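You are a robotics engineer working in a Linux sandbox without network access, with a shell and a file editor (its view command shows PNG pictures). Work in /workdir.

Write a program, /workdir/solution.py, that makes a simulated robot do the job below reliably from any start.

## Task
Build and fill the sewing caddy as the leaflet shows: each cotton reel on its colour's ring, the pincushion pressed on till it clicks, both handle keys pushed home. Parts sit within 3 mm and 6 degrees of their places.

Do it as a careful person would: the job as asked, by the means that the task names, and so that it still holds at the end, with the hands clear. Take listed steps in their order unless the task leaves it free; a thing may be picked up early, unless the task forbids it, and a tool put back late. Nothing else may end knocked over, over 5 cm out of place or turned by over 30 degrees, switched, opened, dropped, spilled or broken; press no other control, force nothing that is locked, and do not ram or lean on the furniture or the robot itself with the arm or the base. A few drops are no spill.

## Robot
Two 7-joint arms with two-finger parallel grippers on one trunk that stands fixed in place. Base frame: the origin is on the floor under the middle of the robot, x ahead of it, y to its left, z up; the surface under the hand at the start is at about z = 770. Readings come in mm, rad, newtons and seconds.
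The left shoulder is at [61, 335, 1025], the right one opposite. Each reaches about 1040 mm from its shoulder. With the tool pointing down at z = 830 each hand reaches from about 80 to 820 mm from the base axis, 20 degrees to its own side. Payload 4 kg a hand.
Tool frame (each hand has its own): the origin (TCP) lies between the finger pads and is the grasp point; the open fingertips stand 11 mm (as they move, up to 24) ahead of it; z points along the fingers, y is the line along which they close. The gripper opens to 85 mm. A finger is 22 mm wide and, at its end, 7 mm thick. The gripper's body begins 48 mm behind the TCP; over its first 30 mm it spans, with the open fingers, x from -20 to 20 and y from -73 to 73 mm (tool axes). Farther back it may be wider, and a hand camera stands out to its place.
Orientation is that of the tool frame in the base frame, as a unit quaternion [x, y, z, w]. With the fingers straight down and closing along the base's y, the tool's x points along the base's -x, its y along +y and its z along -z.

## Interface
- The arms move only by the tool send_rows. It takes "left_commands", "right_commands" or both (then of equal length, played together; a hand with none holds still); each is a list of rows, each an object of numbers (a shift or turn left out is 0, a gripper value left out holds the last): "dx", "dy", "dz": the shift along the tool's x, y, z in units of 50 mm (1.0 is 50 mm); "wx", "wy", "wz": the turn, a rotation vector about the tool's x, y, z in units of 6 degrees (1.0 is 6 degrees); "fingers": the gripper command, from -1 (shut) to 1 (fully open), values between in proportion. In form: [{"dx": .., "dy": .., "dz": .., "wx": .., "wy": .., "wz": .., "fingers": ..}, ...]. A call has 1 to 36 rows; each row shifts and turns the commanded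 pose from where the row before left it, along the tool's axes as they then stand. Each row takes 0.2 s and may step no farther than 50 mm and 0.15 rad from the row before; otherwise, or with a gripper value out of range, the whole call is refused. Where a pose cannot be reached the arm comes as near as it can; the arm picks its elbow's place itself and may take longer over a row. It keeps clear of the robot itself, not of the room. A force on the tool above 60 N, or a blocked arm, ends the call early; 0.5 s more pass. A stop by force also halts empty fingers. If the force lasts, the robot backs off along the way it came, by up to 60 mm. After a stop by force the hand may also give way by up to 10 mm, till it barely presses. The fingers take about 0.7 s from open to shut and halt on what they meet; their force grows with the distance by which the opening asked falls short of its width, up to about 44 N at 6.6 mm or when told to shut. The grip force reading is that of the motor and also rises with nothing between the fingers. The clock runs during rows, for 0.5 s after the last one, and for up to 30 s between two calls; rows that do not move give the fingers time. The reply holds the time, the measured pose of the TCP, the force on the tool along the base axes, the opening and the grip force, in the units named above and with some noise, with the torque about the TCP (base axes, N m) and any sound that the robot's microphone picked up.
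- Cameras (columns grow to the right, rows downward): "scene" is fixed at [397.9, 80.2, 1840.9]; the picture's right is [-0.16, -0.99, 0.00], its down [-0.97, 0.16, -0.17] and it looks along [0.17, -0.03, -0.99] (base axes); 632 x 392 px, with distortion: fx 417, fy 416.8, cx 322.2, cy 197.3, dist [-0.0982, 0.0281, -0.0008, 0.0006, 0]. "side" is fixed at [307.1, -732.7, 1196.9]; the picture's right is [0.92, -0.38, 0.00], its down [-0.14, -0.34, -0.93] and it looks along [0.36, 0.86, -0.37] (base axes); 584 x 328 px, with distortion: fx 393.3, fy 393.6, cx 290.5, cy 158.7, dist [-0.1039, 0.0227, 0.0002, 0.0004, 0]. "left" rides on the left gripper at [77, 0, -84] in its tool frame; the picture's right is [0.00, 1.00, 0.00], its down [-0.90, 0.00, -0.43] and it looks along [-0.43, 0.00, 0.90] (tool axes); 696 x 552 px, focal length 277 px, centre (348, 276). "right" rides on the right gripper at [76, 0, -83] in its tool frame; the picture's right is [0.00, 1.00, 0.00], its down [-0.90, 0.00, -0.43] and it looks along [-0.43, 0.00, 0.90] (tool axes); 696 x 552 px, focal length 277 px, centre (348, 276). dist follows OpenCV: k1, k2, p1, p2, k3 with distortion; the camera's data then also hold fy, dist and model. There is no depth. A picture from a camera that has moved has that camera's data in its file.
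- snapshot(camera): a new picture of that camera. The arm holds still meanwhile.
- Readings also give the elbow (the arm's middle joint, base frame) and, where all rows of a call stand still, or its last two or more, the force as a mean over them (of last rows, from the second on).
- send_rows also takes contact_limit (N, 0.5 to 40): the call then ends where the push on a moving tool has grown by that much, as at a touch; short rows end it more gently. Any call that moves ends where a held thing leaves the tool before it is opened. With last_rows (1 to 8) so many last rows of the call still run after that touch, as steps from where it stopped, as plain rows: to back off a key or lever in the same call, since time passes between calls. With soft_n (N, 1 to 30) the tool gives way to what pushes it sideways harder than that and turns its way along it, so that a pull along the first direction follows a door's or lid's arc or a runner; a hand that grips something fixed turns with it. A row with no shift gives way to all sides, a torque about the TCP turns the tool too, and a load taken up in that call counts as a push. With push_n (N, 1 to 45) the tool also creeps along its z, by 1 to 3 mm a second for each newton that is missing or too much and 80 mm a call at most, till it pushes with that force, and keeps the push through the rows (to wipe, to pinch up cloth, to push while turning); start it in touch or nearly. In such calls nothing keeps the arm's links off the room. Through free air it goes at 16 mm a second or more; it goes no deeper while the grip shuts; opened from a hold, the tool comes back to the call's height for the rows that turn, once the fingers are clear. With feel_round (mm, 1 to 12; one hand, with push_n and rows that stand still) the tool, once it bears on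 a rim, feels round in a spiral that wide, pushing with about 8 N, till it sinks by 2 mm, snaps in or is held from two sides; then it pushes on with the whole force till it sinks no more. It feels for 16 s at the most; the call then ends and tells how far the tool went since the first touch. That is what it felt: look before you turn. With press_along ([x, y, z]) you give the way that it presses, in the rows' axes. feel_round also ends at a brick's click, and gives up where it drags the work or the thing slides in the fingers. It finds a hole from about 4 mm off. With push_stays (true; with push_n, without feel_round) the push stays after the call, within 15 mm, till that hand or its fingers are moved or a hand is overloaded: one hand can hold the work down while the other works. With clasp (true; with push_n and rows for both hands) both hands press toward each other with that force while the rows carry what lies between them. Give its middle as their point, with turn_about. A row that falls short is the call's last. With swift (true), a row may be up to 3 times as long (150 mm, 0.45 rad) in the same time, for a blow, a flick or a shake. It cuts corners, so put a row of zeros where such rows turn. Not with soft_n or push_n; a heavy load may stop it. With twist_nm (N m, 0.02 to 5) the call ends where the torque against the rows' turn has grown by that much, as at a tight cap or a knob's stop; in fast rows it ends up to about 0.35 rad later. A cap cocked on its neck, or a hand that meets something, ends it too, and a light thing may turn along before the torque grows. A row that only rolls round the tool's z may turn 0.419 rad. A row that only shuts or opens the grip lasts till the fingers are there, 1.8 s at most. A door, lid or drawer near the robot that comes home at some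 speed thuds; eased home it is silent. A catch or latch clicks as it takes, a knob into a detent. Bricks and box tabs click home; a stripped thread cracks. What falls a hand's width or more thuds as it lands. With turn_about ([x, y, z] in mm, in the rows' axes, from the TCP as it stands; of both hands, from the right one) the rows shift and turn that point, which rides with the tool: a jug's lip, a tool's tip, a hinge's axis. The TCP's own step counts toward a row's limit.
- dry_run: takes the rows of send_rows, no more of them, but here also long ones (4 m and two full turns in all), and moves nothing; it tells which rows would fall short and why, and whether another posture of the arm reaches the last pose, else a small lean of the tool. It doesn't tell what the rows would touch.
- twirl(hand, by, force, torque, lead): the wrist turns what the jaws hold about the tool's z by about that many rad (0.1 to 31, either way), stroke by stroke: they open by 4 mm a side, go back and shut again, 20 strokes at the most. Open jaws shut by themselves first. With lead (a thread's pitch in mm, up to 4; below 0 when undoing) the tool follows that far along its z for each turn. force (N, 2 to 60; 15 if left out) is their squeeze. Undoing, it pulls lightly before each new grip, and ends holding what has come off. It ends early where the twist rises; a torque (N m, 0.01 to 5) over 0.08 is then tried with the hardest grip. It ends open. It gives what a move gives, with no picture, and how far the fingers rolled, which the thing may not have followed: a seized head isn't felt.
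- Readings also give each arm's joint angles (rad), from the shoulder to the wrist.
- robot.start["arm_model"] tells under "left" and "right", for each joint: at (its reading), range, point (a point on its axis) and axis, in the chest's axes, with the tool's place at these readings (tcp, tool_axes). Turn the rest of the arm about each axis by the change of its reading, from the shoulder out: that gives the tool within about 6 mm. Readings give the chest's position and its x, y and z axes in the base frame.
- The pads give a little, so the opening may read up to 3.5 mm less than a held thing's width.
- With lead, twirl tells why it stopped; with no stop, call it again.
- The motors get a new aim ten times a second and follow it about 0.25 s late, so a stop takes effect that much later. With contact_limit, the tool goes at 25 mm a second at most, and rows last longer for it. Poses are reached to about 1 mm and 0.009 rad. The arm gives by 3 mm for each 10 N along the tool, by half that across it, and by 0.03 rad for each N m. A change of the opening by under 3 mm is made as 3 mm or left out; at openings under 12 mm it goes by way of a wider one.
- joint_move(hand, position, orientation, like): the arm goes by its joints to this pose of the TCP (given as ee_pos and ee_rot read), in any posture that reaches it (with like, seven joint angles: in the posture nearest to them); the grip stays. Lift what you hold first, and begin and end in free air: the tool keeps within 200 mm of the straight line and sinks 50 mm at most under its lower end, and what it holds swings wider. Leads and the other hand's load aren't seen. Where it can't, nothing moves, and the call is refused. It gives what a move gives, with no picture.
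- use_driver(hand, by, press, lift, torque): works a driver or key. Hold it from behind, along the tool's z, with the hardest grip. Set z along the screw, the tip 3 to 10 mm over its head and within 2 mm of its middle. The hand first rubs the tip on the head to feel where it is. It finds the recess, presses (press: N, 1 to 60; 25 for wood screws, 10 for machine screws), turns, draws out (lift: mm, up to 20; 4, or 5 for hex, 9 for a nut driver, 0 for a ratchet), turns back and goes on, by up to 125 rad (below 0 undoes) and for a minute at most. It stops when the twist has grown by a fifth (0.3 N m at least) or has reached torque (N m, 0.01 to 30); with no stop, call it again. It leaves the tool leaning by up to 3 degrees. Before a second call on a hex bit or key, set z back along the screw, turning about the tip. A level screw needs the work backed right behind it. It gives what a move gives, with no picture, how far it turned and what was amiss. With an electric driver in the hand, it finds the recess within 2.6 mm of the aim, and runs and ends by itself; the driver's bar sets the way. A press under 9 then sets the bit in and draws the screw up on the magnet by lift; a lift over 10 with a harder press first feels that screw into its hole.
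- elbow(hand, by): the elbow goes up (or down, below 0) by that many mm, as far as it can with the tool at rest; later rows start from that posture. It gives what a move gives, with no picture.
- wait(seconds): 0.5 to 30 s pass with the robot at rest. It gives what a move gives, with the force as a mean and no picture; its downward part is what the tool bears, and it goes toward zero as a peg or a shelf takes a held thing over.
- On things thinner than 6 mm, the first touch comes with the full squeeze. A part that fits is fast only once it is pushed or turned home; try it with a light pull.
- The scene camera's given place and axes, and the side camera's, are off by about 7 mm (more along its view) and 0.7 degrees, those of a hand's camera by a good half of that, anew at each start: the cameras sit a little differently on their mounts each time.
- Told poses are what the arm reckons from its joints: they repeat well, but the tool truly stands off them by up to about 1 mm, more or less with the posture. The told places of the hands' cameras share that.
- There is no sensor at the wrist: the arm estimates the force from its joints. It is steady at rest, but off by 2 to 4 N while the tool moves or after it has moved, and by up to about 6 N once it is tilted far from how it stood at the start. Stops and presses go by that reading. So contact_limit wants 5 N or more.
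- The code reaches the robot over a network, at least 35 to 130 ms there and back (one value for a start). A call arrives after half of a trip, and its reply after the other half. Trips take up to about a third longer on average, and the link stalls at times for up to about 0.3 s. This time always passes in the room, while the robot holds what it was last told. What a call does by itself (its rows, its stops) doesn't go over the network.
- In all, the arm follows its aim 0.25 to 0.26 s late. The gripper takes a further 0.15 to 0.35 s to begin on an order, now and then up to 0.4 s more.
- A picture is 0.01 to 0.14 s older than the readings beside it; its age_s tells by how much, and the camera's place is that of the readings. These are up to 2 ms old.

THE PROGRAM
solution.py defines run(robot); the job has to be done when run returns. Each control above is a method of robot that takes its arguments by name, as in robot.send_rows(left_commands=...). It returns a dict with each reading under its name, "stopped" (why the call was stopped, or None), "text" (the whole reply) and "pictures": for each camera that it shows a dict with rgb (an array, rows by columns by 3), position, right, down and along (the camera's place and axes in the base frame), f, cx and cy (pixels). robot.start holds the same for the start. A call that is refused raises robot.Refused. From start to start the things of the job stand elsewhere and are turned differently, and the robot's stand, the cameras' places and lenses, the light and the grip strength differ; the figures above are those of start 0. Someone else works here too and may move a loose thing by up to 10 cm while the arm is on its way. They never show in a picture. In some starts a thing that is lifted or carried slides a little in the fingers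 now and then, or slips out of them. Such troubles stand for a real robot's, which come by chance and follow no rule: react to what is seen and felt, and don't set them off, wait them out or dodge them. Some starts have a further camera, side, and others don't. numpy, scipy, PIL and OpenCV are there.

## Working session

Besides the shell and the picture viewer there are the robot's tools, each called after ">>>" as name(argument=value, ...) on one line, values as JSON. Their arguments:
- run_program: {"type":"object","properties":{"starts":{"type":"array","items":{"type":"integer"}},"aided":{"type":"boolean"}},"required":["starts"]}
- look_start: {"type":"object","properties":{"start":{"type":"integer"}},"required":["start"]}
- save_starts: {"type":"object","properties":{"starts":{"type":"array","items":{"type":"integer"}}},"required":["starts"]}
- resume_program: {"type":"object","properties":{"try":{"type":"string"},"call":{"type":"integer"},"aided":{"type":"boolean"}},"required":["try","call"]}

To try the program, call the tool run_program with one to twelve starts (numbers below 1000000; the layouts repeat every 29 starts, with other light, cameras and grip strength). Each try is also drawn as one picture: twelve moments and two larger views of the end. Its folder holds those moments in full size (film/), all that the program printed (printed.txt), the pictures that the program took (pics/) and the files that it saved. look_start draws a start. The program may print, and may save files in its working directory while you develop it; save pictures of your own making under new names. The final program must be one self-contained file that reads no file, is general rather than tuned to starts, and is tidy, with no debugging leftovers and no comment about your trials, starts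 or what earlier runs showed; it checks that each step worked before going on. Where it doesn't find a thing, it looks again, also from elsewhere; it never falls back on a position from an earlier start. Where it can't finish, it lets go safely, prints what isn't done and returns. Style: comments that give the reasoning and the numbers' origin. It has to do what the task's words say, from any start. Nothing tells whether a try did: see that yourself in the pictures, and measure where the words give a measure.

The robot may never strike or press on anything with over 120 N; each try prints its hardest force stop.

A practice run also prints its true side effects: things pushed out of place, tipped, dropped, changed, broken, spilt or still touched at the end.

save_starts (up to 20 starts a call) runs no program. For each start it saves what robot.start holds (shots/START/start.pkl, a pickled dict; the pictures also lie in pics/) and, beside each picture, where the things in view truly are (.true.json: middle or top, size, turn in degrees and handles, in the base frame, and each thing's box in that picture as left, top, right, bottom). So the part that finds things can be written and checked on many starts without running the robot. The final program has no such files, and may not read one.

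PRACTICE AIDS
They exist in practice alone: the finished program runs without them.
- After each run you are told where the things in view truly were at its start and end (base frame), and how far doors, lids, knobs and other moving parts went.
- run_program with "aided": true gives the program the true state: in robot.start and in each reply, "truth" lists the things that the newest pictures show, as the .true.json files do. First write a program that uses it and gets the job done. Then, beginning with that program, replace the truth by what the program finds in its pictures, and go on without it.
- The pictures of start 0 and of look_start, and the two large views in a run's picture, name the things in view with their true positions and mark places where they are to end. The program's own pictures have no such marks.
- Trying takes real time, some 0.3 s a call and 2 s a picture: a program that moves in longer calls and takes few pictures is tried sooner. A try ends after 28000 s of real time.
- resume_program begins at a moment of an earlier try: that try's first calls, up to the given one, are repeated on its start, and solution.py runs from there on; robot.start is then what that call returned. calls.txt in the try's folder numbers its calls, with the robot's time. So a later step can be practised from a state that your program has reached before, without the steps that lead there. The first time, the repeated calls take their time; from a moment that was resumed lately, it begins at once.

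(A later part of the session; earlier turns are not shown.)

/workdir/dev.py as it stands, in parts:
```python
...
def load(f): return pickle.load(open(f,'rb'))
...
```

```bash
cd /workdir; cp tmp/final_024.py solution.py; n=$(grep -n 'no hand can get at the pin' runs/026_start98/log.txt | head -1 | cut -d: -f1); sed -n "$((n-45)),$((n+8))p" runs/026_start98/log.txt | grep -v '^      first\|view ' | cut -c1-190 | tail -34; echo; grep -c 'CHECK pin' runs/026_start98/log.txt; grep 'CHECK pin\|PUSHED pin ' runs/026_start98/log.txt | cut -c1-110 | head -12
```

```text
   spot pin 0.64/202 11.3 gap -0.1 True False True 1 lean None (560.84 -151.17 774.59 | 154.90 -2.34 0.01)
   spot pin 0.62/201 10.6 gap -0.2 True False True 1 lean None (560.85 -151.48 774.61 | 154.31 -2.57 -0.11)
   spot pin 0.64/202 11.2 gap -0.3 True False True 1 lean None (560.85 -151.28 774.52 | 154.72 -2.59 0.05)
   spot pin 0.63/202 11.1 gap 0.6 True False True 1 lean None (560.72 -151.35 774.82 | 154.43 -1.74 0.09)
   spot pin 0.63/201 11.0 gap -0.3 True False True 1 lean None (560.86 -151.43 774.58 | 154.46 -2.57 0.09)
   spot pin 0.64/202 11.3 gap 0.1 True False True 1 lean None (560.78 -151.23 774.68 | 154.76 -2.20 0.07)
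SPOT pin 11.3 0.62/206 (560.56 -150.82 774.37 | 154.89 -0.04 -0.00) 1 None
blocker None
DRAG pin [-3.39 -7.24  0.  ]
   . 294 r 22  [ 557.7 -155.   817.1] err [-1.8 -0.1 -1.1] 0.50 F [-0.1  0.5  1.2] w 0.0 26.8 room 79 elb 94 q [-0.1  0.8 -0.5  1.6  0.3  0.7  0.8] t 508.3 543 
   . 295 r 0 {'elbow': 94} [ 558.1 -155.2  817.6]  F [-0.1  1.  -0.5] w 0.0 26.8 room 80 elb 15 q [ 0.2  0.7 -0.1  1.6 -0.2  0.7  1.2] t 510.2 544 
   . 296 r 23 {'contact_limit': 6} [ 560.4 -153.9  799.9] err [0.9 1.  4.7] 0.44 F [-0.3  0.7  2.1] w 0.0 27.1 room 73 elb 17 q [ 0.2  0.8 -0.1  1.6 -0.2  0.7  1.2] t 514.9 547 ['stopped in 
   . 297 r 12 {'push_n': 6} [ 553.4 -168.5  798.3] err [ 0.5  1.3 -1.6] 0.67 F [-2.2 -1.3  5.4] w 0.0 23.5 room 66 elb 20 q [ 0.2  0.7 -0.1  1.7 -0.2  0.7  1.2] t 517.9 549 
   . 298 r 3  [ 552.8 -169.7  818.8] err [-0.6 -1.2 -4.5] 0.16 F [-0.3  0.6 -0.4] w 0.0 26.6 room 75 elb 20 q [ 0.2  0.7 -0.1  1.7 -0.2  0.7  1.2] t 519.1 550 
   . 299 r 9  [ 516.7 -290.3  947.5] err [ 0.   0.1 -0. ] 0.35 F [-0.8 -0.6 -1.4] w 0.0 26.4 room 63 elb 30 q [-0.4  0.4 -0.2  1.8 -0.6  0.9  1.8] t 521.5 551 
   . 301 r 11  [ 517.6 -173.6  999.2] err [-0.4  0.2 -0.3] 0.39 F [-2.8 -0.8  0.1] w 0.0 26.5 room 68 elb 33 q [ 0.5  0.5  0.3  1.4 -0.2  1.3  0.2] t 524.5 554 
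   . 303 r 12  [431.7 -83.2 948.1] err [1.  0.2 0.6] 0.22 F [0.9 0.8 0.2] w 0.0 26.0 room 61 elb 86 q [ 1.5  0.4  0.7  1.9  0.3  0.8 -1.5] t 527.6 556 
   . 304 r 0 {'elbow': 86} [431.6 -83.  947.8]  F [ 1.9 -0.1  1.1] w 0.0 27.0 room 61 elb 7 q [ 1.   0.4  0.1  1.9  0.6  0.9 -1.8] t 529.6 557 
   spot pin 0.54/203 9.1 gap 0.4 True False True 1  None (557.49 -156.61 773.46 | 154.84 -0.02 0.00)
   spot pin 0.56/203 9.8 gap -0.1 True False True 1  None (557.67 -156.40 772.88 | 154.66 -0.01 0.00)
   spot pin 0.56/201 9.2 gap 0.7 True False True 1 lean None (557.67 -157.27 774.81 | 155.26 -1.52 -0.00)
   spot pin 0.56/201 9.2 gap 0.7 True False True 1 lean None (557.68 -157.29 774.84 | 155.26 -1.52 -0.05)
SPOT pin 9.8 0.56/203 (557.67 -156.40 772.88 | 154.66 -0.01 0.00) 1 None
blocker None
DRAG pin [ 2.14  4.52 -0.  ]
TROUBLE no hand can get at the pin call 305
blocker None
DRAG pin [ 2.14  4.52 -0.  ]
TROUBLE no hand can get at the pin call 305
blocker None
DRAG pin [ 2.14  4.52 -0.  ]
TROUBLE no hand can get at the pin call 305
blocker None
DRAG pin [ 2.14  4.52 -0.  ]

5
CHECK pin [0.82/27, 0.51/56] (0.04 0.38 2.18 | 0.00 -0.19 -0.04)
PUSHED pin 14 -1.95 [-2.   0.  13.8]
CHECK pin [0.77/48, 0.56/28] (-0.24 -0.07 -1.13 | 0.00 -0.16 -0.18)
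CHECK pin [0.71/31, 0.54/56] (-0.28 -0.04 1.65 | -0.00 -0.01 -0.29)
CHECK pin [0.73/34, 0.59/54] (-0.30 -0.05 -1.53 | -0.00 0.29 -0.34)
CHECK pin [0.83/28, 0.66/54] (-0.62 -0.68 -1.43 | -0.00 0.28 -0.51)
```

```bash
cd /workdir; cat dev.py | head -40; ls runs/026_start98/*.pkl | tail -n +1 | sed 's/.*\///' | tr '\n' ' ' | cut -c1-900; echo; grep -n 'view ' runs/026_start98/log.txt | awk -F: -v n=$(grep -n 'no hand can get at the pin' runs/026_start98/log.txt | head -1 | cut -d: -f1) '$1<n' | tail -3; ls runs/026_start98/pics | grep png | awk -F_ '$1>335 && $1<356' | tr '\n' ' '
```

```text
# offline helpers: loads the program's parts into one namespace
import glob,pickle,sys,time,json
for _f in sorted(glob.glob('/workdir/src/[a-y]_*.py')): exec(compile(open(_f).read(),_f,'exec'))
np.set_printoptions(suppress=True,precision=2,linewidth=170)
def load(f): return pickle.load(open(f,'rb'))
from ef import tile
def gamma(im,g=.7): return np.clip((im/255.)**g*1.15*255,0,255).astype(np.uint8)
def overlay(view,rgb,things,scene,crop=None,s=2,pad=25):
    sol=solids_of(scene);S=[x for x in (view.sight(t,sol,1.5) for t in things) if x]
    if crop is None:
        u=np.vstack([view.project(carry(t.pose,t.shape.skin)) for t in things[:1]])
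        lo=np.clip(u.min(0)-pad,0,view.size-20).astype(int);hi=np.clip(u.max(0)+pad,lo+20,view.size).astype(int);crop=(lo[1],hi[1],lo[0],hi[0])
    im=cv2.resize(gamma(rgb[crop[0]:crop[1],crop[2]:crop[3],::-1]),None,fx=s,fy=s,interpolation=cv2.INTER_CUBIC)
    for x in S:
        P,e,_=misfit(x)
        for p,ee,k in zip((view.project(P)-[crop[2],crop[0]]+.5)*s-.5,e,x.strength):
            cv2.circle(im,(int(round(p[0])),int(round(p[1]))),1,(0,255,0) if k>.2 and abs(ee)<.7 else (0,0,255),-1)
    return im
def log(*a): print(*[round(x,2) if isinstance(x,float) else x for x in a])
def show(T): return "(%.2f %.2f %.2f | %.2f %.2f %.2f)" % (*T[:3, 3], *Rotation.from_matrix(T[:3, :3]).as_euler('ZYX', degrees=True))
def keep_view(v): pass
def keep_state(*a): pass
class _A:
    lens=(276.8,np.array([347.5,275.5]),np.array([696,552]));mount=np.eye(4)
def piclist(D): return sorted([f for f in glob.glob(D+'/pics/*.png') if f.endswith(('left.png','right.png')) and not f.split('/')[-1].startswith('000_')],key=lambda f:int(f.split('/')[-1].split('_')[0]))
def getview(D,n):
    d=load(f'{D}/v{n:03d}.pkl');v=View.__new__(View);Camera.__init__(v,_A,d['tool'],Solids(*d['robot']));v.local=d['local'];v.side=d['side'];v.width=d['width'];v.number=n
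    v.rgb=cv2.imdecode(d['png'],1) if 'png' in d else cv2.imread(piclist(D)[n])[:,:,::-1].copy();rgb=np.minimum(v.rgb/np.percentile(v.rgb,99.8),1).astype(np.float32);v.lab=cv2.GaussianBlur(cv2.cvtColor(rgb,cv2.COLOR_RGB2Lab),(0,0),.6);return v
def getstate(D,n):
    d=load(f'{D}/s{n:03d}.pkl');V=[]
    for k,l in d['views']: v=getview(D,k);v.local=l;V.append(v)
    T=[Thing(a,globals()[b],c) for a,b,c,_ in d['things']]
    for t,(_,_,c,p) in zip(T,d['things']):
        t.holder=p if isinstance(p,str) else None
        if isinstance(p,int): t.put(c,T[p])
    p=T[d['part']] if d['part'] is not None else None
    if 'more' in d: T=[t for t,m in zip(T,d['more']) if m['known'] or t is p]
    return V,T,p
def rundir(n,s=None): return sorted(glob.glob(f'/workdir/runs/{n:03d}_*'+('' if s is None else f'start{s}')))[0]
class Rb:
s014.pkl s015.pkl s016.pkl s018.pkl s020.pkl s021.pkl s022.pkl s024.pkl s026.pkl s027.pkl s028.pkl s030.pkl s032.pkl s033.pkl s034.pkl s037.pkl s038.pkl s039.pkl s041.pkl s043.pkl s044.pkl s046.pkl s048.pkl s049.pkl s050.pkl s052.pkl s053.pkl s054.pkl s056.pkl s058.pkl s060.pkl s061.pkl s062.pkl s064.pkl s066.pkl s067.pkl s068.pkl s070.pkl s072.pkl s073.pkl s074.pkl s076.pkl s078.pkl s079.pkl s080.pkl s083.pkl s086.pkl s087.pkl s088.pkl s090.pkl s092.pkl s093.pkl s094.pkl s096.pkl s098.pkl s099.pkl s100.pkl s102.pkl s104.pkl s105.pkl s106.pkl s108.pkl s110.pkl s111.pkl s112.pkl s115.pkl s116.pkl s117.pkl s119.pkl s121.pkl s122.pkl s123.pkl s126.pkl s127.pkl s128.pkl s130.pkl s132.pkl s133.pkl s134.pkl s136.pkl s138.pkl s139.pkl s140.pkl s143.pkl s144.pkl s145.pkl s147.pkl s149.pkl s150.pkl s151.pkl s153.pkl s155.pkl s157.pkl s159.pkl s160.pkl s161.pkl s163.pkl s165.pkl v000.pkl v001.pkl 

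449:   view 83 right
451:   view 84 right
454:   view 85 right
342_right.png 344_right.png 347_right.png 351_right.png 354_right.png 
```

```bash
cd /workdir; cp tmp/final_024.py solution.py; sed -n 40,60p dev.py; grep -n 'SPOT pin\|view 8[0-9]\|view 7[6-9]\|DRAG pin' runs/026_start98/log.txt | head -20 | cut -c1-120; python3 - <<'EOF'
import cv2,pickle,numpy as np
ims=[]
for n in (80,83,84,85):
    d=pickle.load(open(f'/workdir/runs/026_start98/v{n:03d}.pkl','rb'))
    im=cv2.imdecode(d['png'],1)[:,:,::-1][0:400,100:600].copy(); cv2.putText(im,str(n),(5,18),0,0.6,(0,0,255),2); ims.append(im)
cv2.imwrite('/workdir/tmp/m.png',np.vstack([np.hstack(ims[:2]),np.hstack(ims[2:])]))
EOF
```

```text
class Rb:
    def __init__(s,k): s.start=load(f'/workdir/shots/{k%29}/start.pkl')
def getjob(D,n):
    """a Job in the saved state n, with its views and the part in focus"""
    d=load(f'{D}/s{n:03d}.pkl' if n>=0 else f'{D}/x{-n:03d}.pkl');j=Job(Rb(int(D.split('start')[-1])));T=[j.base,*j.racks,*j.parts]
    for t,(_,_,pose,par),m in zip(T,d['things'],d['more']):
        t.put(pose,T[par] if isinstance(par,int) else None);t.known=m['known']
        if 'seat' in m: t.seat,t.done,t.rest,t.tint=m['seat'],m['done'],t.kind.rests[m['rest']],m.get('tint');t.origin=m['origin'] and (m['origin'][0],t.kind.rests[m['origin'][1]])
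    j.fixed=Solids(*d['fixed']);V=[]
    for a,m in zip(j.arms,d['arms']): a.mount=m['mount']
    for k,l in d['views']: v=getview(D,k);v.local=l;V.append(v)
    return j,V,T[d['part']]
def firstviews(D):
    L=open(D+'/log.txt').read().split('\n');k=next(i for i,l in enumerate(L) if l.startswith('leaflet'))
    c=max(i for i,l in enumerate(L[:k]) if l.startswith('calibrate'))
    ns=[0,1]+[int(l.split()[1]) for l in L[c:k] if l.startswith('   view')]
    f=sorted(glob.glob(D+'/s*.pkl'))[0];j=_getjob(D,int(f[-7:-4]))[0];V=[getview(D,n) for n in ns]
    for v in V: v.local=v.tool@j.arms[v.side=='right'].mount
    return j,V
_getjob=getjob
def getjob(D,n):
400:   view 76 left
401:   view 77 right
406:   view 78 right
410:   view 79 right
425:   view 80 right
427:   view 81 right
429:   view 82 right
440:SPOT pin 11.3 0.62/206 (560.56 -150.82 774.37 | 154.89 -0.04 -0.00) 1 None
442:DRAG pin [-3.39 -7.24  0.  ]
449:   view 83 right
451:   view 84 right
454:   view 85 right
459:SPOT pin 9.8 0.56/203 (557.67 -156.40 772.88 | 154.66 -0.01 0.00) 1 None
461:DRAG pin [ 2.14  4.52 -0.  ]
464:DRAG pin [ 2.14  4.52 -0.  ]
467:DRAG pin [ 2.14  4.52 -0.  ]
470:DRAG pin [ 2.14  4.52 -0.  ]
473:DRAG pin [ 2.14  4.52 -0.  ]
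476:DRAG pin [ 2.14  4.52 -0.  ]
479:DRAG pin [ 2.14  4.52 -0.  ]Traceback (most recent call last):
  File "<stdin>", line 5, in <module>
KeyError: 'png'
```

View /workdir/tmp/m.png

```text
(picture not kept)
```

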